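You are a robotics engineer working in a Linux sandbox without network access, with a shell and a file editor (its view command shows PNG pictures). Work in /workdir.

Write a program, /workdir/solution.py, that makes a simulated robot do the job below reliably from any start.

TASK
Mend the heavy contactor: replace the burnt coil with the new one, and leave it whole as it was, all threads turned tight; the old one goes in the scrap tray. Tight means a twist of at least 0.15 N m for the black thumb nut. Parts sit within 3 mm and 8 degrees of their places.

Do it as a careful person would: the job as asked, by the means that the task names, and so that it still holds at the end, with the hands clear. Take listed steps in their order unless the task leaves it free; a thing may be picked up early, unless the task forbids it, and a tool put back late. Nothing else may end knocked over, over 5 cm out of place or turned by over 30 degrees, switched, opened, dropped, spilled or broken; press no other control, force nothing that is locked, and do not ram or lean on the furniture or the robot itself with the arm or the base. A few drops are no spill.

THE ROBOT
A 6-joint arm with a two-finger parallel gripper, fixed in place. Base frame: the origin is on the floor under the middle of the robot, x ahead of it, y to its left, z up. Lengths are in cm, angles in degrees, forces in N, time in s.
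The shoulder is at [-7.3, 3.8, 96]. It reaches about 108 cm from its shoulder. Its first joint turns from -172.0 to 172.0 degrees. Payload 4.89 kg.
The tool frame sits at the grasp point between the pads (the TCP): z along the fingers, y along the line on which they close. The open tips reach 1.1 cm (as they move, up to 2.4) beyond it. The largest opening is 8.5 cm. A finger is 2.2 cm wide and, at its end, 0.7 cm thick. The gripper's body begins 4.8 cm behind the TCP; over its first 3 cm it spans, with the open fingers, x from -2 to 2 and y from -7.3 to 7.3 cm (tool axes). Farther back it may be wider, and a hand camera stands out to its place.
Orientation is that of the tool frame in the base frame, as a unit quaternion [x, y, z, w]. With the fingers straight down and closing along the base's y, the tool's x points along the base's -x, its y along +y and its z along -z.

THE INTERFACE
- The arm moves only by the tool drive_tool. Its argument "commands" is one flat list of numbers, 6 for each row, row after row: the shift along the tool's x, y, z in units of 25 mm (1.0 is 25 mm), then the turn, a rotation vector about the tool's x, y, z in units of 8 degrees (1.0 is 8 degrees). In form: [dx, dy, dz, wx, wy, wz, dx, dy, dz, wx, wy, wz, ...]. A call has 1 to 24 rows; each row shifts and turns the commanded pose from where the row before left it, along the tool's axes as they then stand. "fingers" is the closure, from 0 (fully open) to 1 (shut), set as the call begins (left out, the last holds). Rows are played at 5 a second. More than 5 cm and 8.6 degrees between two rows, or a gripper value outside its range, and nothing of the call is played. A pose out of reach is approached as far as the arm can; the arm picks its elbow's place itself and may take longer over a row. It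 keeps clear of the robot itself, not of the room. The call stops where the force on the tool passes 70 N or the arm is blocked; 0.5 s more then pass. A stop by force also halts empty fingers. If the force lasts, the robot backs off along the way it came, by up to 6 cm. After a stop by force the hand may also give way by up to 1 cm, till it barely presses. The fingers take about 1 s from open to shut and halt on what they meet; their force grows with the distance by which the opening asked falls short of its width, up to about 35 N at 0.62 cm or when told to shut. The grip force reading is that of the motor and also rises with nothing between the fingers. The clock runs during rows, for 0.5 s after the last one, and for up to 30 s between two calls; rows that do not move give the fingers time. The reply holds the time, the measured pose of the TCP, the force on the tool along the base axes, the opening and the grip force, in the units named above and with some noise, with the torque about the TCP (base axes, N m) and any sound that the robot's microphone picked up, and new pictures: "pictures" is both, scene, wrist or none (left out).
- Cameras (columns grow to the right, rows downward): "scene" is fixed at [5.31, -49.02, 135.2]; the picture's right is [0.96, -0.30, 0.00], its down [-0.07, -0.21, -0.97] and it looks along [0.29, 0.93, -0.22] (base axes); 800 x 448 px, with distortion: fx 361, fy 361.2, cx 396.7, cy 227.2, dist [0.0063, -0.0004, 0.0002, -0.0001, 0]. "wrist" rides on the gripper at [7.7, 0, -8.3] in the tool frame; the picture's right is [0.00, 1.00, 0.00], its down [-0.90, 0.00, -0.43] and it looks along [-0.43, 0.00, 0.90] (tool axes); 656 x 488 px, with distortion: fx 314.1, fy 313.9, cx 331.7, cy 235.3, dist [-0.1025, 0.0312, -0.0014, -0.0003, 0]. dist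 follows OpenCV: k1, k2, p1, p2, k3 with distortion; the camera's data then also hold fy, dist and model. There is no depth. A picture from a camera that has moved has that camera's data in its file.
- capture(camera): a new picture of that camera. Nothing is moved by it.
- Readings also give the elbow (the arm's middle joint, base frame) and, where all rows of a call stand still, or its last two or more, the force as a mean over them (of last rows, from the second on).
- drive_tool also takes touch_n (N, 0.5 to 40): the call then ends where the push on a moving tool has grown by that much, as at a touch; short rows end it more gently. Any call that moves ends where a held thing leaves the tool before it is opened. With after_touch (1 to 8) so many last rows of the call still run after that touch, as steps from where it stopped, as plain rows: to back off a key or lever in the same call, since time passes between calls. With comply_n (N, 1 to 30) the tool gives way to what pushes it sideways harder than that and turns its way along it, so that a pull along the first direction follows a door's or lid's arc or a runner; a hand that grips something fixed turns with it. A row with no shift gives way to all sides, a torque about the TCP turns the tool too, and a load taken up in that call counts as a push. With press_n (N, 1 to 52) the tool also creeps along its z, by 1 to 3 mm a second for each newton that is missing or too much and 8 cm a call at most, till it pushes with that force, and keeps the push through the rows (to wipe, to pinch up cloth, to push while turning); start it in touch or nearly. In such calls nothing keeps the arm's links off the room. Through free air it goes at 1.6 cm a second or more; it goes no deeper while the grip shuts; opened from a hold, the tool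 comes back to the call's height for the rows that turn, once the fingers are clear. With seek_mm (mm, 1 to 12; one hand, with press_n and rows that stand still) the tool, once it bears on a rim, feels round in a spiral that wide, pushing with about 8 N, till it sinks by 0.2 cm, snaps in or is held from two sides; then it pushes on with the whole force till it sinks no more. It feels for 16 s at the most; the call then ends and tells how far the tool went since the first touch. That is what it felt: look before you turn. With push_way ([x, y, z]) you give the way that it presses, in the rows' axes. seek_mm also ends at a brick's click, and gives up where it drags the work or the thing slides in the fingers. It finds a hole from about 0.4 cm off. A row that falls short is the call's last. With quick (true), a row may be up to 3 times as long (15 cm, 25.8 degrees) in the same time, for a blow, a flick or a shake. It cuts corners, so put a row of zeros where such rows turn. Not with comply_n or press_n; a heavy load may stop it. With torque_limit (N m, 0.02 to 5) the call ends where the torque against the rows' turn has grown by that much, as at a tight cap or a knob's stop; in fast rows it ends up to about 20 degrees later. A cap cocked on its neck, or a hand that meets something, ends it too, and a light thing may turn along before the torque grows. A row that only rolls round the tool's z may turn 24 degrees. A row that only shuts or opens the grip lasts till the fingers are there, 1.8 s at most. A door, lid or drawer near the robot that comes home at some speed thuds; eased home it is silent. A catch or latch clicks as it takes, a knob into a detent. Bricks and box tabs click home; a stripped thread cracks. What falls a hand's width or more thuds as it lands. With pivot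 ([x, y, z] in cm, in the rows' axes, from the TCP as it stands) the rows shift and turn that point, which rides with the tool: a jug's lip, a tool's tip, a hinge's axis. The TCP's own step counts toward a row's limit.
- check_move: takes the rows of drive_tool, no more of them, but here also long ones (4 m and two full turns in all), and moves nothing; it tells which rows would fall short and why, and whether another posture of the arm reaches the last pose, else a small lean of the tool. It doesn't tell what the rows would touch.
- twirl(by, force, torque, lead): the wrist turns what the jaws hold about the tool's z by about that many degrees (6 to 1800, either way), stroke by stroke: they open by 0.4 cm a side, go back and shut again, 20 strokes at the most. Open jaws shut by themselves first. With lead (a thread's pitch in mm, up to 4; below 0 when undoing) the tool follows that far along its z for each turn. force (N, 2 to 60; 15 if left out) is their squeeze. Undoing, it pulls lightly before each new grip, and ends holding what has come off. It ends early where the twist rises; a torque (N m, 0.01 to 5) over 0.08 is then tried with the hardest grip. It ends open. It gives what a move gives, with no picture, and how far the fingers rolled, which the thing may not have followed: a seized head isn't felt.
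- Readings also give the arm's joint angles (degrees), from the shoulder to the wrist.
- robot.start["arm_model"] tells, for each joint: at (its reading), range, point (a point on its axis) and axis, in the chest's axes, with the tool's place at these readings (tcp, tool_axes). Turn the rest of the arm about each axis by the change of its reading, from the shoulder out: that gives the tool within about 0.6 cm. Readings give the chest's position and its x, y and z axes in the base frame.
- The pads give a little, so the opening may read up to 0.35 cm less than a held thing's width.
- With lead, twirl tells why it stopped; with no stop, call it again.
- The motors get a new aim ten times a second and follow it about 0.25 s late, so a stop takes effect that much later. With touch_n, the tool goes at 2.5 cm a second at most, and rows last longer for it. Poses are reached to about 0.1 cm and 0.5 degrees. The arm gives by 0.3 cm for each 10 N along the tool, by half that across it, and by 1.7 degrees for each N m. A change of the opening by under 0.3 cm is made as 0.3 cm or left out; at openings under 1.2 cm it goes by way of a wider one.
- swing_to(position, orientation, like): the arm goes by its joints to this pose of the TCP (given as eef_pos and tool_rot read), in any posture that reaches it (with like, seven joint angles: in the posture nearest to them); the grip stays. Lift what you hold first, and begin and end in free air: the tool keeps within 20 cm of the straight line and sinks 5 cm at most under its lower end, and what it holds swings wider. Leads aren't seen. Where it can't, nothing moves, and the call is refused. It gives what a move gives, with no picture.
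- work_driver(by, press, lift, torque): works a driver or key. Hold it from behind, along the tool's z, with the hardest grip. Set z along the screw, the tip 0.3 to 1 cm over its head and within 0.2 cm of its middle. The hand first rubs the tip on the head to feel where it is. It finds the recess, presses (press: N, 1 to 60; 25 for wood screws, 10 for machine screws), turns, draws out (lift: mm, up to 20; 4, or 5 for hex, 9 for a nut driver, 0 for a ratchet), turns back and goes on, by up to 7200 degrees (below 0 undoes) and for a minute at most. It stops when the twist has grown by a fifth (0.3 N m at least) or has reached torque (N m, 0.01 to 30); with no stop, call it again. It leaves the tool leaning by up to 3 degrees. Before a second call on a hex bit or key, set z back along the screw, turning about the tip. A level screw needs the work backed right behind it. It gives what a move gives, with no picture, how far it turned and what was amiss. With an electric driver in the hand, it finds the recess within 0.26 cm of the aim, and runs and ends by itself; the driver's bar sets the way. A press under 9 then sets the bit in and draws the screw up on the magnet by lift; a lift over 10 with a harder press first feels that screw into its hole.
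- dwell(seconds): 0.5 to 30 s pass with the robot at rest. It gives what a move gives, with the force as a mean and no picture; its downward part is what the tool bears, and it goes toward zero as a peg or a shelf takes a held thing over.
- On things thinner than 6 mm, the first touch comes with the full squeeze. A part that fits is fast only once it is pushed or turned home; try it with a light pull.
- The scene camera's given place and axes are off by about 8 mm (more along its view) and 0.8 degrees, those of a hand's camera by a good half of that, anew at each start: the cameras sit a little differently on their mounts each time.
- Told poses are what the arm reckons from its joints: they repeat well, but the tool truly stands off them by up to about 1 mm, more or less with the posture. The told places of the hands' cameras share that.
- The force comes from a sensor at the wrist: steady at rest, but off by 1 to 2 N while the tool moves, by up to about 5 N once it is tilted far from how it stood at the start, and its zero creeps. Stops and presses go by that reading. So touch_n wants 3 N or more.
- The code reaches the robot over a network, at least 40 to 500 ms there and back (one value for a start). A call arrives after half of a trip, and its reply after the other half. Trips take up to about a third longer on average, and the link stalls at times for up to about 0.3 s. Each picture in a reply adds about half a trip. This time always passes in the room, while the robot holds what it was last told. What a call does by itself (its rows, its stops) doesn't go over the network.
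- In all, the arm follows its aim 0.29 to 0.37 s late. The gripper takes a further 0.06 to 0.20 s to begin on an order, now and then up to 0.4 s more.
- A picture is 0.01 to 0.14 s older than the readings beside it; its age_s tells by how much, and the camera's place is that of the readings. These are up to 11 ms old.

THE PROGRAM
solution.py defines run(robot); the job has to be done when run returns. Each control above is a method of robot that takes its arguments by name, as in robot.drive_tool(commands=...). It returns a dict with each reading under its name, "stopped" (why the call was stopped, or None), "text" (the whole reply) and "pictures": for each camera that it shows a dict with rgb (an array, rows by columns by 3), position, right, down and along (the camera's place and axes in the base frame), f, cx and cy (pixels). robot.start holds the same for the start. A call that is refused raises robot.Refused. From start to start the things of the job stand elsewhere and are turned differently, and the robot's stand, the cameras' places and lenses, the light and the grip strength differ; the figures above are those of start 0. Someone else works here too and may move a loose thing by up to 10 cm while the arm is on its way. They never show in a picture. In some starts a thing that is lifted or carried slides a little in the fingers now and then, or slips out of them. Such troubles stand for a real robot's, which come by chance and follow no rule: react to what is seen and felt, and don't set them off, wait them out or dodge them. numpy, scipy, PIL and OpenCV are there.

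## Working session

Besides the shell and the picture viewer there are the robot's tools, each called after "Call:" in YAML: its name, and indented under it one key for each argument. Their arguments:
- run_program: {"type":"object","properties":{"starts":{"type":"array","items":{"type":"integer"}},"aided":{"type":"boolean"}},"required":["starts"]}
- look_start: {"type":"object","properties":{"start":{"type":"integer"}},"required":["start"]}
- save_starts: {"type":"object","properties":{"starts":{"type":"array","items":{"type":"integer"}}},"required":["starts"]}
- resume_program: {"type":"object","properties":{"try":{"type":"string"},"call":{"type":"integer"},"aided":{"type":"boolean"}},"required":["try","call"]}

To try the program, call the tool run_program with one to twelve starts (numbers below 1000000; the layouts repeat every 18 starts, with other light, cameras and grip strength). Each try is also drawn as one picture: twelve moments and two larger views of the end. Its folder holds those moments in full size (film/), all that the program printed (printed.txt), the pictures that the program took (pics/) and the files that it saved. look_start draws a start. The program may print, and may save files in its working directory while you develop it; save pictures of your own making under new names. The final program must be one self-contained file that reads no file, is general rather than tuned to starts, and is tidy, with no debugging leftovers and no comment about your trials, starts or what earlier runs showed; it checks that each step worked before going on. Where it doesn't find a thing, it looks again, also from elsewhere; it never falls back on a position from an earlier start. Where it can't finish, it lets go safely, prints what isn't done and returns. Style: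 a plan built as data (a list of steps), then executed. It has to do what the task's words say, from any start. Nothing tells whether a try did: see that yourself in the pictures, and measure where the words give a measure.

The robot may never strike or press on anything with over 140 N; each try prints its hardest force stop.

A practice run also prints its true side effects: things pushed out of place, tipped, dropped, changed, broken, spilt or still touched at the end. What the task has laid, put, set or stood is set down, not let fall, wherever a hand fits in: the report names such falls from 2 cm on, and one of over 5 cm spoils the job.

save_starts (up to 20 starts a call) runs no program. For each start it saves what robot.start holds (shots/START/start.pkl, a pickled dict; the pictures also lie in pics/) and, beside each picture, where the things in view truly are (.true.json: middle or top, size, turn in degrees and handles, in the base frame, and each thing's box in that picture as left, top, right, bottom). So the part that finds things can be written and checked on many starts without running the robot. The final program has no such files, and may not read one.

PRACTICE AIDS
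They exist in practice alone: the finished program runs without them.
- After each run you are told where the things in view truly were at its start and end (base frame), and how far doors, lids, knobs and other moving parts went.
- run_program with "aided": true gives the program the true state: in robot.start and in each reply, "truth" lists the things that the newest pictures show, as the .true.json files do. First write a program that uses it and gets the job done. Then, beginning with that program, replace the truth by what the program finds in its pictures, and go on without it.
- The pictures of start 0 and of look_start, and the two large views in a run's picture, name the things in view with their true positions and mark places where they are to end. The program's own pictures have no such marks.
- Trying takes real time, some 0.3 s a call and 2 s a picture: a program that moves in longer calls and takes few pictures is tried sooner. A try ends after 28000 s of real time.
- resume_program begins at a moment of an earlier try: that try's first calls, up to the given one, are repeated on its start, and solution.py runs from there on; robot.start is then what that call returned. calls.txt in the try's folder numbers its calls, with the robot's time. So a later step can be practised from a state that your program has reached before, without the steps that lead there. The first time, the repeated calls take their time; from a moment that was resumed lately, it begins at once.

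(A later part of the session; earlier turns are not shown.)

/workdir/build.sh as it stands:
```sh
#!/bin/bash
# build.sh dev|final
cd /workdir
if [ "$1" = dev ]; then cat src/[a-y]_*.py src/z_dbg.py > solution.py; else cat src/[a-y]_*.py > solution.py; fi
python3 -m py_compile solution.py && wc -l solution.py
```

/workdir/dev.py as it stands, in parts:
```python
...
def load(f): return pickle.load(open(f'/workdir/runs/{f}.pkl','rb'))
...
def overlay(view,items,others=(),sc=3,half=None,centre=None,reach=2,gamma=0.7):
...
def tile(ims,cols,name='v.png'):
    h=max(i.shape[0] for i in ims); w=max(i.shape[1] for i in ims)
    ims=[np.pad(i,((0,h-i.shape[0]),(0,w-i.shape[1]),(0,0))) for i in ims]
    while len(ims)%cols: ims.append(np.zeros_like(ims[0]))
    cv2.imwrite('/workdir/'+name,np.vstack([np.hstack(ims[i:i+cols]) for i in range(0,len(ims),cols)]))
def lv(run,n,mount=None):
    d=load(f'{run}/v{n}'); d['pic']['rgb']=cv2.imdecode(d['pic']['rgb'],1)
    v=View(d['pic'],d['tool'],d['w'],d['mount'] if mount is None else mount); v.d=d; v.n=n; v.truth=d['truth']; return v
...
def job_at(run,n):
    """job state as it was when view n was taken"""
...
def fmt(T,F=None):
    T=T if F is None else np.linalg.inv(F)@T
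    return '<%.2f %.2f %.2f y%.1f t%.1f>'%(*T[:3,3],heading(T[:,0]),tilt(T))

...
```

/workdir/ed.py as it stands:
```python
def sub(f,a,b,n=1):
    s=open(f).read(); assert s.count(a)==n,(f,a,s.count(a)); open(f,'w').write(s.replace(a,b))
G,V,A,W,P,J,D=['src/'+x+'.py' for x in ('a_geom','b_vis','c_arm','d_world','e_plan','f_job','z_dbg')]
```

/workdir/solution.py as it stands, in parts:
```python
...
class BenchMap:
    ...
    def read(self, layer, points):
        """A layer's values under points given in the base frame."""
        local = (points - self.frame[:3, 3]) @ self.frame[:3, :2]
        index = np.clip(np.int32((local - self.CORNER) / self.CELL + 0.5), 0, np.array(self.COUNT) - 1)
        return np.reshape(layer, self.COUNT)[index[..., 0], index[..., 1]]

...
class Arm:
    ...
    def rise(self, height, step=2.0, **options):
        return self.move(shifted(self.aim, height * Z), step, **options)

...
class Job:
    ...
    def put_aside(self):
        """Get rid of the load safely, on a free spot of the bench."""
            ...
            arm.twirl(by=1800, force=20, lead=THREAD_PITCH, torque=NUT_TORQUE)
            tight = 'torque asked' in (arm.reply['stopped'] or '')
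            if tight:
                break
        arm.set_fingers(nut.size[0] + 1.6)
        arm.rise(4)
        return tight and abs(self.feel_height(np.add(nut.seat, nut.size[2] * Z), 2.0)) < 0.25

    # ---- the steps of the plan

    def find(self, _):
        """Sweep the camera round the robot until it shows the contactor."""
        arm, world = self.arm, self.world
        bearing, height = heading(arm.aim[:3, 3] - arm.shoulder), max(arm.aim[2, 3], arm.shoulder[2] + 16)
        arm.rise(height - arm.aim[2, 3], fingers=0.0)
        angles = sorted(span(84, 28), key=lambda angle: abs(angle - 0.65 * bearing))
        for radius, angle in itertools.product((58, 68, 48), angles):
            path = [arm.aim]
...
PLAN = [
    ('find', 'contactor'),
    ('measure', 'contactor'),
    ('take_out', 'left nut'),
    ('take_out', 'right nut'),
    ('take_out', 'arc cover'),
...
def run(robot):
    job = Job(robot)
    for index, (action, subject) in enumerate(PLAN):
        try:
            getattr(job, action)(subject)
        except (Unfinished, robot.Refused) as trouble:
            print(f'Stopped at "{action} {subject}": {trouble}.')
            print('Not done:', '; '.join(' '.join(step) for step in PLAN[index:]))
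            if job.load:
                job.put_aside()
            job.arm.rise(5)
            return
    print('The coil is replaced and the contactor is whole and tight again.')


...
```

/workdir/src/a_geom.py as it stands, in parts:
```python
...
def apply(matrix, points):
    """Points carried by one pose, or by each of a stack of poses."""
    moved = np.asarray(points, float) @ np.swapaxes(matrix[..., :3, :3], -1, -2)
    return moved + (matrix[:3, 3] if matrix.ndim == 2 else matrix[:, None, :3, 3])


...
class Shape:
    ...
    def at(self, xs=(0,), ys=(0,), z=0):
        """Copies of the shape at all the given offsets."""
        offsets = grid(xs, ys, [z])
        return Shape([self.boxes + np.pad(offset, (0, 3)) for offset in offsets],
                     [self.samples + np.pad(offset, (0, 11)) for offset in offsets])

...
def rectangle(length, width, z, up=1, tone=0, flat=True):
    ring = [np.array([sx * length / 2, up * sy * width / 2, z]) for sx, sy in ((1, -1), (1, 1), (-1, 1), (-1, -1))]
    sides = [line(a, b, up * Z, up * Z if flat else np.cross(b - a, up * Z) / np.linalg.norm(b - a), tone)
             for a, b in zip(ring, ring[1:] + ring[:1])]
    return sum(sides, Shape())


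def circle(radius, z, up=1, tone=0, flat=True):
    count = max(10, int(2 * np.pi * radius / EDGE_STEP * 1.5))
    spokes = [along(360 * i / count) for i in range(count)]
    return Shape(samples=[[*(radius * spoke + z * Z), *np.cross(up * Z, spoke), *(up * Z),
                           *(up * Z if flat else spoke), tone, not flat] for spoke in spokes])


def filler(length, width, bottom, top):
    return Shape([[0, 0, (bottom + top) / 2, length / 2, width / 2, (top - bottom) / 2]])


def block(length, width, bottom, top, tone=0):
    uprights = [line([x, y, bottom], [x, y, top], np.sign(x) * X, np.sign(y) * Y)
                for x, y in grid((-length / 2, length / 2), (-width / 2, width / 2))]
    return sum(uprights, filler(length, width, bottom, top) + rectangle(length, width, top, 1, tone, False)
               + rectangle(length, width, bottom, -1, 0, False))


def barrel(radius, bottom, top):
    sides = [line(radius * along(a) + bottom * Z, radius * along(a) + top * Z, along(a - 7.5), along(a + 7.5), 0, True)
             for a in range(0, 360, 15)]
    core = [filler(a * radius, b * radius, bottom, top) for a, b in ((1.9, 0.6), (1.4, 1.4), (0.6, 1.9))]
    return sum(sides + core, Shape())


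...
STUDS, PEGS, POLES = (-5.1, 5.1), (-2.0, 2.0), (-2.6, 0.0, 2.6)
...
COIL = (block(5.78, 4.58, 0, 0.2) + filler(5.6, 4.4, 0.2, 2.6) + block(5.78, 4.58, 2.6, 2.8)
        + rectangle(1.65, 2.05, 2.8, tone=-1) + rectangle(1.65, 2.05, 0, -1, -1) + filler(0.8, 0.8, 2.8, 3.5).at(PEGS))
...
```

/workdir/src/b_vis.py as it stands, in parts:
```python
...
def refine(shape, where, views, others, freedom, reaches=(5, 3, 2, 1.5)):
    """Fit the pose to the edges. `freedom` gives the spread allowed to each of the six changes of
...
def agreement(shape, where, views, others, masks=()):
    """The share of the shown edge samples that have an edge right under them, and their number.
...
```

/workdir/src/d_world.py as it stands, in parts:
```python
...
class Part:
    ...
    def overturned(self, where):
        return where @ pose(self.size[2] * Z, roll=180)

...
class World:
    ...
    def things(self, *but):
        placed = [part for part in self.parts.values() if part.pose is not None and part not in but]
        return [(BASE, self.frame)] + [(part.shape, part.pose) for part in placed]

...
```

```bash
cd /workdir && awk '$1>515 && $1<690' runs/020_start602/log.txt | cut -c1-175; echo; awk '$1>825 && $1<1030' runs/020_start609/log.txt | cut -c1-175
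```

```text
  517.5    ! call 39 it has come off its thread and is still held <5.15 0.07 14.82 y30 t180> w 2.41
  517.5      twirl -720.0 5 <5.15 0.07 14.82 y30 t180> w 2.41
  519.9    unscrew = True 
  519.9    pick right nut = True 
  522.6    ! TEST DROP right nut <6.77 -0.03 13.45 y22 t0>
  522.6    carry <12.00 0.00 0.00 y0 t0> = False 
  522.6 >> put_aside
  525.4 >> search right nut
  537.9    locate right nut [v19 v20] = [[<5.08 0.03 11.41 y137 t0> 1.04] [<5.09 0.03 11.41 y-46 t1> 1.05]] (7.3s)
  554.6    locate right nut [v21 v22] = [[<5.12 -0.01 11.37 y-12 t1> 1.02] [<5.12 -0.00 11.37 y34 t0> 1.03]] (3.9s)
  554.6    inspect right nut = True (4.2s)
  554.6    search right nut = True (11.8s)
  554.6    shift right nut <5.12 -0.01 11.37 y-12 t1> bench call 51
  554.6    choose_grasp right nut bench = Grasp(<5.11 0.01 14.02 y0 t180> w2.4 o4.0 -> <7.00 9.00 0.00 y0 t0> bench) 
  563.9    fit_level right nut <5.12 -0.01 11.37 y-12 t1> v23 = [<5.10 0.03 11.37 y-12 t1> 0.94] 
  567.5    fit_level right nut <5.10 0.03 11.37 y-12 t1> v24 = [<5.05 0.05 11.37 y-12 t1> 0.73] 
  628.3    ! call 55 it turns too hard, or the strokes slip, at about 0.42 N m <5.10 0.03 14.08 y-135 t180> w 3.64
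  628.3      twirl -251.0 6 <5.10 0.03 14.08 y-135 t180> w 3.64
  668.0    ! call 56 it has come off its thread and is still held <5.08 -0.02 14.59 y-69 t180> w 2.31
  668.0      twirl -245.0 5 <5.08 -0.02 14.59 y-69 t180> w 2.31
  670.4    unscrew = True 
  670.4    pick right nut = True 
  674.4    carry <7.00 9.00 0.00 y0 t0> = True 
  678.6      feel_down True short 0.04 slide 0.00 xy [0.03 0.  ] F [0.2, -0.8, 0.6] w 2.31
  678.6    set_down <7.00 9.00 0.00 y0 t0> bench = True 
  681.5    fit_level right nut <6.97 9.02 0.00 y0 t0> v25 = [<7.01 9.05 0.00 y0 t0> 1.00] 
  681.5 >> take_out arc cover
  681.5    shift arc cover <0.00 0.00 9.40 y0 t0> bench call 62
  681.5    choose_grasp arc cover bench = Grasp(<0.00 0.00 12.00 y0 t180> w3.0 o4.6 -> <0.00 -11.00 0.00 y0 t0> bench) 
  686.4    fit_level arc cover <0.00 0.00 9.40 y0 t0> v26 = [<0.01 -0.00 9.40 y0 t0> 0.95] 

  828.6    ! TEST DROP new coil <0.01 0.00 8.42 y-180 t0>
  828.6    carry <0.00 0.00 1.80 y180 t0> = False 
  828.6 >> put_aside
  831.5 >> search new coil
  841.6    locate new coil [v61 v62] = [[<0.38 11.66 2.42 y95 t64> 0.46]] (13.2s)
  864.9    locate new coil [v63 v64] = [[<2.38 13.03 2.29 y-171 t90> 0.96] [<2.39 13.03 2.29 y-171 t90> 0.96]] (5.3s)
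  864.9    inspect new coil = True (5.7s)
  864.9    search new coil = True (19.2s)
  864.9 >> search right spring
  880.0    locate right spring [v65 v66] = [[<-1.96 10.93 0.00 y34 t0> 1.00] [<-1.96 10.93 0.00 y108 t0> 1.00]] (5.9s)
  895.6    locate right spring [v67 v68] = [[<-1.94 10.95 0.00 y18 t0> 0.98] [<-1.94 10.95 0.00 y32 t0> 0.98]] (4.4s)
  895.6    inspect right spring = True (4.8s)
  895.6    search right spring = True (11.0s)
  895.6    shift new coil <2.38 13.03 2.29 y-171 t90> seat call 158
  895.6    choose_grasp new coil seat = Grasp(<2.15 14.41 3.21 y-81 t180> w5.8 o7.4 -> <20.99 5.01 2.29 y-135 t90> bench) (1.2s)
  905.6    fit_level new coil <2.38 13.03 2.29 y-171 t90> v69 = [<2.33 13.05 2.29 y-171 t90> 0.79] 
  909.9    fit_level new coil <2.33 13.05 2.29 y-171 t90> v70 = [<2.37 13.06 2.29 y-171 t90> 0.73] 
  911.6    pick new coil = True 
  915.3    carry <20.99 5.01 2.29 y-135 t90> = True 
  919.2      feel_down True short -0.00 slide 0.00 xy [-0.01 -0.02] F [1.1, 0.6, -1.6] w 5.79
  919.2    set_down <20.99 5.01 2.29 y-135 t90> bench = True 
  922.2    fit_level new coil <21.02 5.01 2.29 y-135 t90> v71 = [<21.02 5.00 2.29 y-135 t90> 0.71] 
  927.2    shift new coil <21.02 5.00 2.29 y-135 t90> seat call 167
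  927.2    choose_grasp new coil seat = Grasp(<19.52 6.49 3.07 y135 t148> w5.8 o7.4 -> <20.00 6.00 0.00 y180 t0> bench) (1.1s)
  937.0    fit_level new coil <21.02 5.00 2.29 y-135 t90> v73 = [<21.01 4.98 2.29 y-135 t90> 0.70] 
  941.1    fit_level new coil <21.01 4.98 2.29 y-135 t90> v74 = [<21.03 4.94 2.29 y-136 t90> 0.79] 
  942.8    pick new coil = True 
  947.7    carry <20.00 6.00 0.00 y180 t0> = True 
  951.4      feel_down False short 1.10 slide -0.02 xy [0.05 0.09] F [1.6, 0.7, -3.2] w 5.79
  951.4    set_down <20.00 6.00 0.00 y180 t0> bench = False 
  951.4 >> put_aside
  953.6    carry <20.00 6.00 0.00 y180 t0> = True 
  957.2      feel_down False short 1.18 slide -0.00 xy [0.05 0.  ] F [1.8, 0.6, -3.2] w 5.79
  957.2    set_down <20.00 6.00 0.00 y180 t0> bench = False 
  959.5    carry <25.00 6.00 0.00 y180 t0> = True 
  962.4      feel_down True short 0.70 slide 0.00 xy [ 0.11 -0.05] F [1.5, 0.8, -0.5] w 5.79
  962.4    set_down <25.00 6.00 0.00 y180 t0> bench = True 
  965.5 >> search new coil
  978.4    locate new coil [v77 v78] = [[<25.03 6.04 3.50 y1 t180> 1.05] [<25.03 6.04 3.50 y1 t180> 1.04]] (7.5s)
  993.5    locate new coil [v79 v80] = [[<25.02 6.08 3.50 y0 t180> 1.02] [<25.02 6.08 3.50 y0 t180> 1.02]] (4.2s)
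  993.5    inspect new coil = True (4.5s)
  993.5    search new coil = True (12.3s)
  993.5    shift new coil <25.02 6.08 3.50 y-180 t180> seat call 187
  993.5    choose_grasp new coil seat = Grasp(<24.55 6.08 3.15 y-180 t156> w4.6 o6.2 -> <20.99 5.01 2.89 y-36 t90> bench) (1.0s)
 1002.8    fit_level new coil <25.02 6.08 3.50 y-180 t180> v81 = [<25.02 6.08 3.50 y-180 t180> 0.94] 
 1006.8    fit_level new coil <25.02 6.08 3.50 y-180 t180> v82 = [<25.10 6.08 3.50 y-180 t180> 0.78] 
 1008.7    pick new coil = True 
 1013.0    carry <20.99 5.01 2.89 y-36 t90> = True 
 1016.8      feel_down True short -0.01 slide 0.00 xy [ 0.01 -0.01] F [1.3, -0.8, -0.3] w 4.59
 1016.8    set_down <20.99 5.01 2.89 y-36 t90> bench = True 
 1019.8    fit_level new coil <21.00 5.02 2.89 y-36 t90> v83 = [<21.05 5.00 2.89 y-36 t90> 0.86] 
 1026.0    shift new coil <21.05 5.00 2.89 y-36 t90> seat call 196
 1026.0    choose_grasp new coil seat = Grasp(<20.06 5.99 4.04 y135 t180> w4.6 o6.2 -> <20.99 5.01 2.89 y-45 t90> bench) (1.0s)
```

```bash
cd /workdir && cat > t42.py <<'EOF'
from dev import *
import re
base=(block(5.78, 4.58, 0, 0.2) + filler(5.6, 4.4, 0.2, 2.6) + block(5.78, 4.58, 2.6, 2.8)
        + rectangle(1.65, 2.05, 2.8, tone=-1) + rectangle(1.65, 2.05, 0, -1, -1))
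M={'old':COIL}
for rad in (.38,.44): M['post%.2f'%rad]=base+(barrel(rad,2.8,3.5)+circle(rad,3.5,flat=False)).at(PEGS)
def case(r,ns,name,flip=True):
    j=job_at(r,ns[-1]+1); w=j.world; p=w.parts[name]; T=p.pose if p.pose is not None else p.last_pose
    V=[lv(r,n,j.arm.mount) for n in ns]; O=w.things(p); out=[]
    for k,s in M.items():
        a=[agreement(s,refine(s,t,V,O,[.3]*3+[3]*3,(2,1.5)),V,O) for t in ([T,p.overturned(T)] if flip else [T])]
        out.append(k+' '+'/'.join('%.2f(%d)'%x for x in a))
    print(r[4:],ns,fmt(T,w.frame),' | '.join(out)); return T,V,O,p
T,V,O,p=case('020_start609',(63,64),'new coil')
ims=[overlay(v,[(M['post0.44'],p.overturned(T))],O,sc=3,half=(75,75)) for v in V]
case('020_start609',(69,),'new coil');case('020_start609',(71,),'new coil');case('020_start609',(79,80),'new coil');case('020_start609',(83,),'new coil')
T,V,O,p=case('019_start505',(44,45),'new coil')
ims+=[overlay(v,[(M['post0.44'],T)],O,sc=3,half=(75,75)) for v in V]
case('019_start503',(39,40),'burnt coil');case('019_start508',(40,41),'burnt coil')
tile(ims,4)
EOF
python3 t42.py
```

```text
start609 (63, 64) <2.38 13.03 2.29 y-170.6 t90.0> old 0.87(401)/0.87(401) | post0.38 0.82(450)/0.84(459) | post0.44 0.82(456)/0.84(465)
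start609 (69,) <2.33 13.05 2.29 y-170.9 t90.0> old 0.79(220)/0.80(220) | post0.38 0.79(220)/0.76(249) | post0.44 0.79(220)/0.76(250)
start609 (71,) <21.02 5.00 2.29 y-134.9 t90.0> old 0.76(220)/0.76(220) | post0.38 0.76(220)/0.74(249) | post0.44 0.76(220)/0.72(249)
start609 (79, 80) <25.02 6.08 3.50 y-179.6 t180.0> old 0.96(500)/0.96(500) | post0.38 0.96(500)/0.86(558) | post0.44 0.96(500)/0.85(567)
start609 (83,) <21.05 5.00 2.89 y-36.2 t90.0> old 0.91(202)/0.91(193) | post0.38 0.92(205)/0.82(225) | post0.44 0.91(207)/0.79(229)
start505 (44, 45) <6.77 7.22 0.00 y176.2 t0.0> old 0.94(384)/0.94(384) | post0.38 0.88(440)/0.94(384) | post0.44 0.89(451)/0.94(384)
start503 (39, 40) <0.08 0.01 1.80 y0.7 t0.0> old 0.94(317)/0.94(321) | post0.38 0.87(370)/0.94(321) | post0.44 0.89(376)/0.94(321)
start508 (40, 41) <0.01 0.02 1.80 y0.1 t0.0> old 0.89(408)/0.89(408) | post0.38 0.84(468)/0.89(408) | post0.44 0.83(475)/0.89(408)
```

View /workdir/v.png

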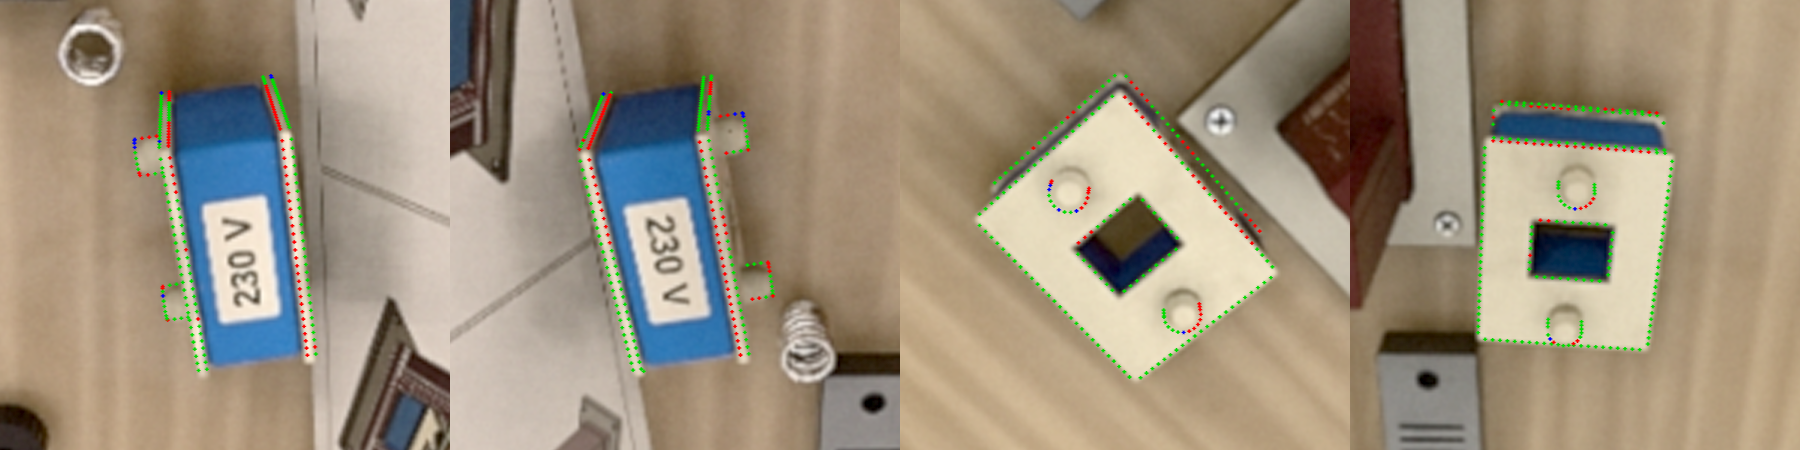

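```bash
cd /workdir && python3 - <<'EOF'
from ed import *
sub(J,'''        except (Unfinished, robot.Refused) as trouble:
            print(f'Stopped at "{action} {subject}": {trouble}.')
            print('Not done:', '; '.join(' '.join(step) for step in PLAN[index:]))
            if job.load:
                job.put_aside()
            job.arm.rise(5)
            return
''','''        except (Unfinished, robot.Refused, ValueError) as trouble:
            print(f'Stopped at "{action} {subject}": {trouble}.')
            print('Not done:', '; '.join(' '.join(step) for step in PLAN[index:]))
            job.give_up()
            return
''')
sub(J,'''    # ---- the steps of the plan
''','''    def give_up(self):
        """Set down whatever is held and take the hand clear."""
        if self.load:
            self.put_aside()
        self.arm.rise(5)

    # ---- the steps of the plan
''')
EOF
./build.sh final; awk 'length>120{print FILENAME": "FNR": "length}' solution.py; python3 -m pyflakes solution.py 2>&1 | head; python3 - <<'EOF'
import re,ast
s=open('/workdir/solution.py').read(); t=ast.parse(s)
names=[n.name for n in ast.walk(t) if isinstance(n,(ast.FunctionDef,ast.ClassDef))]+[x.id for n in t.body if isinstance(n,ast.Assign) for y in n.targets for x in ast.walk(y) if isinstance(x,ast.Name)]
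names+=[n.attr for n in ast.walk(t) if isinstance(n,ast.Attribute) and isinstance(n.ctx,ast.Store)]
print([n for n in set(names) if len(re.findall(r'\b'+n+r'\b',s))<2])
EOF
ls cfg.json extra.py 2>&1; ./build.sh dev
```

```text
1669 solution.py
python3.13: No module named pyflakes
['__add__']
ls: cannot access 'cfg.json': No such file or directory
ls: cannot access 'extra.py': No such file or directory
1776 solution.py
```

Call:
run_program:
  starts: [700,701,702,703,704,705,706,707,708,709,710,711]
  aided: false

```text
start 700: the program ran to its end; ended at 1212 s after 185 calls; force stops 0; side effects: none; picture: runs/021_start700/film.png
truly, at the start (base frame, cm): new coil middle [78.2, 12.7, 75.7], turned 90.0 degrees; terminal head middle [67.2, 9.2, 82.2], turned -45.0 degrees; arc cover middle [67.2, 9.2, 84.1], turned -45.0 degrees; black thumb nut middle [63.6, 12.8, 85.5], turned -45.0 degrees; black thumb nut middle [70.8, 5.6, 85.5], turned -45.0 degrees; burnt coil middle [67.2, 9.2, 77.5], turned -45.0 degrees; scrap tray top [75.3, -8.1, 74.4], turned 135.0 degrees; switch cam middle [49.4, 49.4, 74.6], turned -45.0 degrees; contactor leaflet middle [90.8, 26.7, 87.3], turned -39.0 degrees; legend plate middle [55.5, 54.8, 74.4], turned -45.0 degrees
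truly, at the end (base frame, cm): new coil middle [67.2, 9.2, 77.5], turned 135.0 degrees; terminal head middle [67.2, 9.1, 82.2], turned -45.0 degrees; arc cover middle [67.2, 9.2, 84.1], turned -45.0 degrees; black thumb nut middle [63.6, 12.8, 85.5], turned -47.0 degrees; black thumb nut middle [70.8, 5.6, 85.5], turned -50.0 degrees; burnt coil middle [75.3, -8.2, 76.1], turned -45.0 degrees; scrap tray top [75.3, -8.1, 74.4], turned 135.0 degrees; scrap tray middle [75.3, -8.1, 75.3], turned -45.0 degrees; contactor leaflet middle [90.8, 26.7, 87.3], turned -39.0 degrees; switch cam middle [49.4, 49.4, 74.6], turned -45.0 degrees
The coil is replaced and the contactor is whole and tight again.

start 701: the program ran to its end; ended at 1324 s after 207 calls; force stops 0; side effects: none; picture: runs/021_start701/film.png
truly, at the start (base frame, cm): new coil middle [80.2, -5.8, 75.7], turned -129.0 degrees; terminal head middle [69.0, 14.0, 82.2], turned -90.0 degrees; arc cover middle [69.0, 14.0, 84.1], turned -90.0 degrees; black thumb nut middle [69.0, 19.1, 85.5], turned -90.0 degrees; black thumb nut middle [69.0, 8.9, 85.5], turned -90.0 degrees; burnt coil middle [69.0, 14.0, 77.5], turned -90.0 degrees; scrap tray top [62.5, -4.0, 74.4], turned 90.0 degrees
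truly, at the end (base frame, cm): new coil middle [69.0, 14.0, 77.5], turned -90.0 degrees; terminal head middle [69.0, 14.0, 82.2], turned -90.0 degrees; arc cover middle [69.0, 14.0, 84.1], turned -90.0 degrees; black thumb nut middle [69.0, 19.1, 85.5], turned -83.0 degrees; black thumb nut middle [69.0, 8.9, 85.5], turned -89.0 degrees; burnt coil middle [62.5, -4.0, 76.1], turned -90.0 degrees; scrap tray top [62.5, -4.0, 74.4], turned 90.0 degrees; scrap tray middle [62.5, -4.0, 75.3], turned -90.0 degrees; contactor leaflet middle [101.9, 9.5, 87.3], turned -74.0 degrees; switch cam middle [84.8, 55.0, 74.6], turned -90.0 degrees
The coil is replaced and the contactor is whole and tight again.

start 702: the program ran to its end; ended at 1189 s after 177 calls; force stops 0; side effects: none; picture: runs/021_start702/film.png
truly, at the start (base frame, cm): new coil middle [54.8, 44.5, 75.7], turned 132.0 degrees; terminal head middle [67.2, 51.6, 82.2], turned -45.0 degrees; arc cover middle [67.2, 51.6, 84.1], turned -45.0 degrees; black thumb nut middle [63.6, 55.2, 85.5], turned -45.0 degrees; black thumb nut middle [70.8, 48.0, 85.5], turned -45.0 degrees; burnt coil middle [67.2, 51.6, 77.5], turned -45.0 degrees; scrap tray top [75.3, 34.3, 74.4], turned 135.0 degrees
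truly, at the end (base frame, cm): new coil middle [67.2, 51.7, 77.5], turned 135.0 degrees; terminal head middle [67.2, 51.7, 82.2], turned -45.0 degrees; arc cover middle [67.2, 51.6, 84.1], turned -45.0 degrees; black thumb nut middle [63.6, 55.2, 85.5], turned -48.0 degrees; black thumb nut middle [70.8, 48.0, 85.5], turned -49.0 degrees; burnt coil middle [75.3, 34.3, 76.1], turned -45.0 degrees; scrap tray top [75.3, 34.3, 74.4], turned 135.0 degrees; scrap tray middle [75.3, 34.3, 75.3], turned -45.0 degrees; contactor leaflet middle [91.3, 70.3, 87.3], turned -40.0 degrees; switch cam middle [49.4, 91.8, 74.6], turned -45.0 degrees
The coil is replaced and the contactor is whole and tight again.

start 703: the program ran to its end; ended at 1258 s after 186 calls; force stops 0; side effects: none; picture: runs/021_start703/film.png
truly, at the start (base frame, cm): new coil middle [80.5, -56.6, 75.7], turned 31.0 degrees; terminal head middle [72.8, -46.0, 82.2], turned -135.0 degrees; arc cover middle [72.8, -46.0, 84.1], turned -135.0 degrees; black thumb nut middle [76.4, -42.4, 85.5], turned -135.0 degrees; black thumb nut middle [69.2, -49.6, 85.5], turned -135.0 degrees; burnt coil middle [72.8, -46.0, 77.5], turned -135.0 degrees; scrap tray top [55.5, -54.1, 74.4], turned 45.0 degrees; scrap tray middle [55.5, -54.1, 75.3], turned -135.0 degrees
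truly, at the end (base frame, cm): new coil middle [72.9, -46.0, 77.5], turned 45.0 degrees; terminal head middle [72.9, -45.9, 82.2], turned -135.0 degrees; arc cover middle [72.9, -46.0, 84.1], turned -135.0 degrees; black thumb nut middle [76.4, -42.4, 85.5], turned 53.0 degrees; black thumb nut middle [69.2, -49.6, 85.5], turned 50.0 degrees; burnt coil middle [55.6, -54.1, 76.1], turned -135.0 degrees; scrap tray top [55.5, -54.1, 74.4], turned 45.0 degrees; scrap tray middle [55.5, -54.1, 75.3], turned -135.0 degrees; contactor leaflet middle [90.2, -73.5, 87.3], turned -128.0 degrees; switch cam middle [113.0, -28.1, 74.6], turned -135.0 degrees
The coil is replaced and the contactor is whole and tight again.

start 704: the program ran to its end; ended at 1211 s after 186 calls; force stops 0; side effects: none; picture: runs/021_start704/film.png
truly, at the start (base frame, cm): new coil middle [82.9, 8.1, 75.7], turned -170.0 degrees; terminal head middle [74.0, 19.0, 82.2], turned -90.0 degrees; arc cover middle [74.0, 19.0, 84.1], turned -90.0 degrees; black thumb nut middle [74.0, 24.1, 85.5], turned -90.0 degrees; black thumb nut middle [74.0, 13.9, 85.5], turned -90.0 degrees; burnt coil middle [74.0, 19.0, 77.5], turned -90.0 degrees; scrap tray top [67.5, 1.0, 74.4], turned 90.0 degrees
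truly, at the end (base frame, cm): new coil middle [74.1, 19.0, 77.5], turned -90.0 degrees; terminal head middle [74.0, 19.0, 82.2], turned -90.0 degrees; arc cover middle [74.0, 19.1, 84.1], turned -90.0 degrees; black thumb nut middle [74.0, 24.1, 85.5], turned -90.0 degrees; black thumb nut middle [74.0, 13.9, 85.5], turned -90.0 degrees; burnt coil middle [67.6, 0.9, 76.1], turned -90.0 degrees; scrap tray top [67.5, 1.0, 74.4], turned 90.0 degrees; scrap tray middle [67.5, 1.0, 75.3], turned -90.0 degrees; contactor leaflet middle [103.5, 13.3, 87.3], turned -79.0 degrees; switch cam middle [89.8, 60.0, 74.6], turned -90.0 degrees
The coil is replaced and the contactor is whole and tight again.

start 705: the program ran to its end; ended at 1233 s after 185 calls; force stops 0; side effects: none; picture: runs/021_start705/film.png
truly, at the start (base frame, cm): new coil middle [87.9, 31.5, 75.7], turned 24.0 degrees; return spring middle [72.8, 31.8, 79.7], turned -45.0 degrees; return spring middle [75.7, 29.0, 79.7], turned -45.0 degrees; terminal head middle [74.2, 30.4, 82.2], turned -45.0 degrees; arc cover middle [74.2, 30.4, 84.1], turned -45.0 degrees; black thumb nut middle [70.6, 34.0, 85.5], turned -45.0 degrees; black thumb nut middle [77.9, 26.8, 85.5], turned -45.0 degrees; burnt coil middle [74.2, 30.4, 77.5], turned -45.0 degrees; scrap tray top [82.4, 13.1, 74.4], turned 135.0 degrees; scrap tray middle [82.4, 13.1, 75.3], turned -45.0 degrees
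truly, at the end (base frame, cm): new coil middle [74.3, 30.5, 77.5], turned -45.0 degrees; magnet carrier middle [74.3, 30.4, 80.8], turned -45.0 degrees; terminal head middle [74.3, 30.5, 82.2], turned -45.0 degrees; arc cover middle [74.3, 30.4, 84.1], turned -45.0 degrees; black thumb nut middle [70.6, 34.0, 85.5], turned 141.0 degrees; black thumb nut middle [77.9, 26.8, 85.5], turned -35.0 degrees; burnt coil middle [82.5, 13.0, 76.1], turned -45.0 degrees; scrap tray top [82.4, 13.1, 74.4], turned 135.0 degrees; scrap tray middle [82.4, 13.1, 75.3], turned -45.0 degrees; contactor leaflet middle [102.6, 42.7, 87.3], turned -53.0 degrees; switch cam middle [56.4, 70.6, 74.6], turned -45.0 degrees
The coil is replaced and the contactor is whole and tight again.

start 706: the program ran to its end; ended at 1292 s after 190 calls; force stops 0; side effects: none; picture: runs/021_start706/film.png
truly, at the start (base frame, cm): new coil middle [82.7, 45.7, 75.7], turned 122.0 degrees; terminal head middle [67.2, 44.5, 82.2], turned -45.0 degrees; arc cover middle [67.2, 44.5, 84.1], turned -45.0 degrees; black thumb nut middle [63.6, 48.2, 85.5], turned -45.0 degrees; black thumb nut middle [70.8, 40.9, 85.5], turned -45.0 degrees; burnt coil middle [67.2, 44.5, 77.5], turned -45.0 degrees; scrap tray top [75.3, 27.2, 74.4], turned 135.0 degrees; scrap tray middle [75.3, 27.2, 75.3], turned -45.0 degrees; grey lead middle [88.7, 16.5, 74.3]
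truly, at the end (base frame, cm): new coil middle [67.2, 44.6, 77.5], turned 135.0 degrees; terminal head middle [67.3, 44.6, 82.2], turned -45.0 degrees; arc cover middle [67.3, 44.6, 84.1], turned -45.0 degrees; black thumb nut middle [63.6, 48.2, 85.5], turned 123.0 degrees; black thumb nut middle [70.8, 40.9, 85.5], turned 131.0 degrees; burnt coil middle [75.4, 27.2, 76.1], turned -45.0 degrees; scrap tray top [75.3, 27.2, 74.4], turned 135.0 degrees; scrap tray middle [75.3, 27.2, 75.3], turned -45.0 degrees; contactor leaflet middle [97.4, 59.5, 87.3], turned -51.0 degrees; switch cam middle [49.4, 84.7, 74.6], turned -45.0 degrees
The coil is replaced and the contactor is whole and tight again.

start 707: the program ran to its end; ended at 1305 s after 213 calls; force stops 0; side effects: none; picture: runs/021_start707/film.png
truly, at the start (base frame, cm): new coil middle [81.0, 39.0, 75.7], turned -109.0 degrees; return spring middle [68.6, 43.1, 79.7], turned -45.0 degrees; terminal head middle [67.2, 44.5, 82.2], turned -45.0 degrees; arc cover middle [67.2, 44.5, 84.1], turned -45.0 degrees; black thumb nut middle [63.6, 48.2, 85.5], turned -45.0 degrees; black thumb nut middle [70.8, 40.9, 85.5], turned -45.0 degrees; burnt coil middle [67.2, 44.5, 77.5], turned -45.0 degrees; scrap tray top [75.3, 27.2, 74.4], turned 135.0 degrees
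truly, at the end (base frame, cm): new coil middle [67.2, 44.5, 77.5], turned -45.0 degrees; terminal head middle [67.2, 44.6, 82.2], turned -45.0 degrees; arc cover middle [67.1, 44.5, 84.1], turned -45.0 degrees; black thumb nut middle [63.6, 48.2, 85.5], turned 133.0 degrees; black thumb nut middle [70.8, 40.9, 85.5], turned 122.0 degrees; burnt coil middle [75.3, 27.3, 76.1], turned -45.0 degrees; scrap tray top [75.3, 27.2, 74.4], turned 135.0 degrees; scrap tray middle [75.3, 27.2, 75.3], turned -45.0 degrees; contactor leaflet middle [91.0, 59.1, 87.3], turned -57.0 degrees; switch cam middle [49.4, 84.7, 74.6], turned -45.0 degrees
The coil is replaced and the contactor is whole and tight again.

start 708: the program ran to its end; ended at 1367 s after 212 calls; force stops 0; side effects: none; picture: runs/021_start708/film.png
truly, at the start (base frame, cm): new coil middle [54.0, 71.4, 75.7], turned 73.0 degrees; terminal head middle [46.0, 65.8, 82.2], turned -45.0 degrees; arc cover middle [46.0, 65.8, 84.1], turned -45.0 degrees; black thumb nut middle [42.4, 69.4, 85.5], turned -45.0 degrees; black thumb nut middle [49.6, 62.2, 85.5], turned -45.0 degrees; burnt coil middle [46.0, 65.8, 77.5], turned -45.0 degrees; scrap tray top [54.1, 48.4, 74.4], turned 135.0 degrees
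truly, at the end (base frame, cm): new coil middle [46.0, 65.8, 77.5], turned 135.0 degrees; terminal head middle [46.0, 65.8, 82.2], turned -45.0 degrees; arc cover middle [46.0, 65.8, 84.1], turned -45.0 degrees; black thumb nut middle [42.4, 69.4, 85.5], turned 141.0 degrees; black thumb nut middle [49.6, 62.2, 85.5], turned 141.0 degrees; burnt coil middle [54.0, 48.6, 76.1], turned -45.0 degrees; scrap tray top [54.1, 48.4, 74.4], turned 135.0 degrees; scrap tray middle [54.1, 48.4, 75.3], turned -45.0 degrees; contactor leaflet middle [75.9, 79.1, 87.3], turned -56.0 degrees; switch cam middle [28.1, 105.9, 74.6], turned -45.0 degrees
The coil is replaced and the contactor is whole and tight again.

start 709: the program ran to its end; ended at 1455 s after 232 calls; force stops 0; side effects: none; picture: runs/021_start709/film.png
truly, at the start (base frame, cm): new coil middle [73.9, -20.0, 75.7], turned 52.0 degrees; terminal head middle [64.0, -11.0, 82.2], turned -90.0 degrees; arc cover middle [64.0, -11.0, 84.1], turned -90.0 degrees; black thumb nut middle [64.0, -5.9, 85.5], turned -90.0 degrees; black thumb nut middle [64.0, -16.1, 85.5], turned -90.0 degrees; burnt coil middle [64.0, -11.0, 77.5], turned -90.0 degrees; scrap tray top [57.5, -29.0, 74.4], turned 90.0 degrees; scrap tray middle [57.5, -29.0, 75.3], turned -90.0 degrees; contactor leaflet middle [94.6, -16.6, 87.3], turned -99.0 degrees; grey plug middle [72.2, -43.7, 74.6], turned -90.0 degrees; grey lead middle [59.4, -46.1, 74.3]
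truly, at the end (base frame, cm): new coil middle [64.1, -11.0, 77.5], turned 90.0 degrees; terminal head middle [64.0, -10.9, 82.2], turned -90.0 degrees; arc cover middle [64.1, -10.9, 84.1], turned -90.0 degrees; black thumb nut middle [64.0, -5.9, 85.5], turned -90.0 degrees; black thumb nut middle [64.0, -16.1, 85.5], turned -86.0 degrees; burnt coil middle [57.6, -29.1, 76.1], turned -90.0 degrees; scrap tray top [57.5, -29.0, 74.4], turned 90.0 degrees; scrap tray middle [57.5, -29.0, 75.3], turned -90.0 degrees; contactor leaflet middle [94.6, -16.6, 87.3], turned -99.0 degrees; switch cam middle [79.8, 30.0, 74.6], turned -90.0 degrees
The coil is replaced and the contactor is whole and tight again.

start 710: the program ran to its end; ended at 1146 s after 176 calls; force stops 0; side effects: none; picture: runs/021_start710/film.png
truly, at the start (base frame, cm): new coil middle [41.8, -77.9, 75.7], turned 86.0 degrees; terminal head middle [44.5, -60.1, 82.2], turned -135.0 degrees; arc cover middle [44.5, -60.1, 84.1], turned -135.0 degrees; black thumb nut middle [48.1, -56.5, 85.5], turned -135.0 degrees; black thumb nut middle [40.9, -63.7, 85.5], turned -135.0 degrees; scrap tray top [28.7, -72.7, 74.4], turned 134.0 degrees
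truly, at the end (base frame, cm): new coil middle [44.6, -60.1, 77.5], turned 45.0 degrees; terminal head middle [44.6, -60.1, 82.2], turned -135.0 degrees; arc cover middle [44.5, -60.1, 84.1], turned -135.0 degrees; black thumb nut middle [48.1, -56.5, 85.5], turned -136.0 degrees; black thumb nut middle [40.9, -63.7, 85.5], turned -136.0 degrees; burnt coil middle [28.6, -72.8, 76.1], turned -136.0 degrees; scrap tray top [28.7, -72.7, 74.4], turned 134.0 degrees; scrap tray middle [28.7, -72.7, 75.3], turned -46.0 degrees; contactor leaflet middle [60.2, -87.4, 87.3], turned -145.0 degrees; switch cam middle [84.7, -42.3, 74.6], turned -135.0 degrees
The coil is replaced and the contactor is whole and tight again.

start 711: the program ran to its end; ended at 1475 s after 238 calls; force stops 0; side effects: none; picture: runs/021_start711/film.png
truly, at the start (base frame, cm): new coil middle [80.2, -19.1, 75.7], turned 117.0 degrees; terminal head middle [69.0, -16.0, 82.2], turned -90.0 degrees; arc cover middle [69.0, -16.0, 84.1], turned -90.0 degrees; black thumb nut middle [69.0, -10.9, 85.5], turned -90.0 degrees; black thumb nut middle [69.0, -21.1, 85.5], turned -90.0 degrees; burnt coil middle [69.0, -16.0, 77.5], turned -90.0 degrees; scrap tray top [62.5, -34.0, 74.4], turned 90.0 degrees; scrap tray middle [62.5, -34.0, 75.3], turned -90.0 degrees
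truly, at the end (base frame, cm): new coil middle [69.0, -16.0, 77.5], turned 90.0 degrees; terminal head middle [69.1, -16.0, 82.2], turned -90.0 degrees; arc cover middle [69.0, -16.0, 84.1], turned -90.0 degrees; black thumb nut middle [69.0, -10.9, 85.5], turned -91.0 degrees; black thumb nut middle [69.0, -21.1, 85.5], turned 92.0 degrees; burnt coil middle [62.6, -34.0, 76.1], turned -90.0 degrees; scrap tray top [62.5, -34.0, 74.4], turned 90.0 degrees; scrap tray middle [62.5, -34.0, 75.3], turned -90.0 degrees; contactor leaflet middle [101.5, -19.9, 87.3], turned -78.0 degrees; switch cam middle [84.8, 25.0, 74.6], turned -90.0 degrees
The coil is replaced and the contactor is whole and tight again.
```

```bash
cd /workdir && cp -r src old/src_v5d && for r in $(ls runs | grep ^021_); do echo "== $r $(grep -E 'left the tool|(pick|set_down|screw_down|search).* = False|choose_slide|= None|feel_down False|Traceback|! call' runs/$r/log.txt | grep -vE 'come off its thread|torque asked' | cut -c1-105 | sed 's/stopped in row [0-9]*: the held thing//' | tr -s ' ' | tr '\n' '|')"; done; cat > t43.py <<'EOF'
from dev import *
for i in (602,604,605,606,607,608,609):
    r=f'020_start{i}'; n=len(glob.glob(f'runs/{r}/v*.pkl')); last={}
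    for k in range(n-25,n):
        d=load(f'{r}/v{k}')
        for x in d['truth']:
            if 'spring' in x['name'] or 'carrier' in x['name']:
                c=apply(np.linalg.inv(d['frame']),x['centre']); last[(x['name'][:6],round(c[0]/2))]=(np.round(c,1).tolist(),x['tilt'],n-k)
    print(i,*last.values())
EOF
python3 t43.py
```

```text
== 021_start700  647.0 pick new coil = False |
== 021_start701  686.5 pick right spring = False | 812.1 ! call 144 left the tool <-0.01 -3.71 14.46 y-0 t180> w 2.04| 843.8 choose_grasp arc cover seat = None (1.4s)| 843.8 choose_slide arc cover = [<0.01 -7.17 3.83 y-90 t180> <-1.99 -10.64 3.83 y-90 t180>] |
== 021_start702 
== 021_start703 
== 021_start704  778.6 ! call 140 left the tool <16.60 9.73 6.74 y-0 t180> w 1.29|
== 021_start705  676.3 pick new coil = False |
== 021_start706  744.9 pick left spring = False |
== 021_start707  554.3 ! call 63 left the tool <0.04 -0.03 15.71 y180 t180> w 4.73| 763.5 pick magnet carrier = False | 851.3 ! call 159 left the tool <-9.06 8.97 7.77 y180 t180> w 2.03|
== 021_start708  768.0 ! call 129 left the tool <-0.25 -2.80 15.68 y180 t180> w 4.6| 799.9 choose_grasp terminal head seat = None (1.2s)| 799.9 choose_slide terminal head = [<-0.63 -8.01 4.83 y165 t180> <-2.63 -11.48 4.83 y165 t180>] | 892.5 ! call 159 left the tool <14.71 2.10 11.93 y180 t180> w 2.16|
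== 021_start709  570.9 ! call 59 left the tool <-1.25 3.13 15.33 y-0 t180> w 4.68| 810.5 ! call 134 left the tool <8.50 2.07 15.99 y-180 t180> w 3.08| 923.0 ! call 164 left the tool <11.01 7.00 7.40 y-116 t180> w 3.08|
== 021_start710 
== 021_start711  563.8 ! call 58 left the tool <-0.01 -0.39 15.67 y0 t180> w 4.72| 644.8 ! call 79 left the tool <15.04 3.04 6.65 y0 t180> w 2.92| 644.8 feel_down False short 3.97 slide 0.00 xy [0.05 0. ] F [0.1, -0.3, 0.8] w 2.92| 644.8 set_down <15.00 3.00 0.00 y0 t0> bench = False |
602 ([-1.8, 0.1, 5.8], 0, 23) ([2.0, 0.0, 5.8], 0, 22) ([-0.0, 0.1, 6.9], 0, 22)
604 ([-1.9, -0.0, 5.7], 180, 11) ([0.1, 0.0, 6.8], 0, 11)
605 ([-11.7, 0.1, 1.1], 0, 25) ([-2.0, 0.0, 5.7], 0, 20) ([2.0, 0.1, 5.7], 0, 20) ([9.7, -15.5, 1.4], 0, 22) ([0.0, 0.0, 6.8], 0, 20)
606 ([-1.9, 0.0, 5.7], 0, 9) ([0.1, 0.1, 6.8], 0, 11) ([2.0, 0.0, 5.7], 180, 11)
607 ([-2.0, 0.1, 5.7], 0, 16) ([0.0, 0.1, 6.8], 0, 16)
608
609 ([-1.9, -0.0, 5.7], 0, 19) ([2.0, 0.1, 5.7], 0, 20) ([-13.0, -9.9, 1.4], 0, 22) ([0.0, -0.0, 6.8], 0, 20)
```

```bash
cd /workdir && ./build.sh final && cp solution.py old/final_v5.py && grep -nE "open\(|pickle|truth|_log|cfg|TODO|import |print\(|trial|earlier|runs/" solution.py; awk 'length>120' solution.py | wc -l; md5sum solution.py
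```

```text
1669 solution.py
7:import collections
8:import functools
9:import itertools
11:import cv2
12:import numpy as np
13:from scipy.optimize import least_squares
14:from scipy.spatial.transform import Rotation
446:            trials = np.array([nudged(where, changes * np.repeat([1, 8 + 60 / length], 3)) for where in poses])
447:            scores = self.score(trials.reshape(-1, 4, 4), slack).reshape(len(poses), -1)
448:            poses = trials[np.arange(len(poses)), scores.argmax(1)]
1665:            print(f'Stopped at "{action} {subject}": {trouble}.')
1666:            print('Not done:', '; '.join(' '.join(step) for step in PLAN[index:]))
1669:    print('The coil is replaced and the contactor is whole and tight again.')
0
0308e01aae5e1c6e76c3d1351ad3a7c1  solution.py
```

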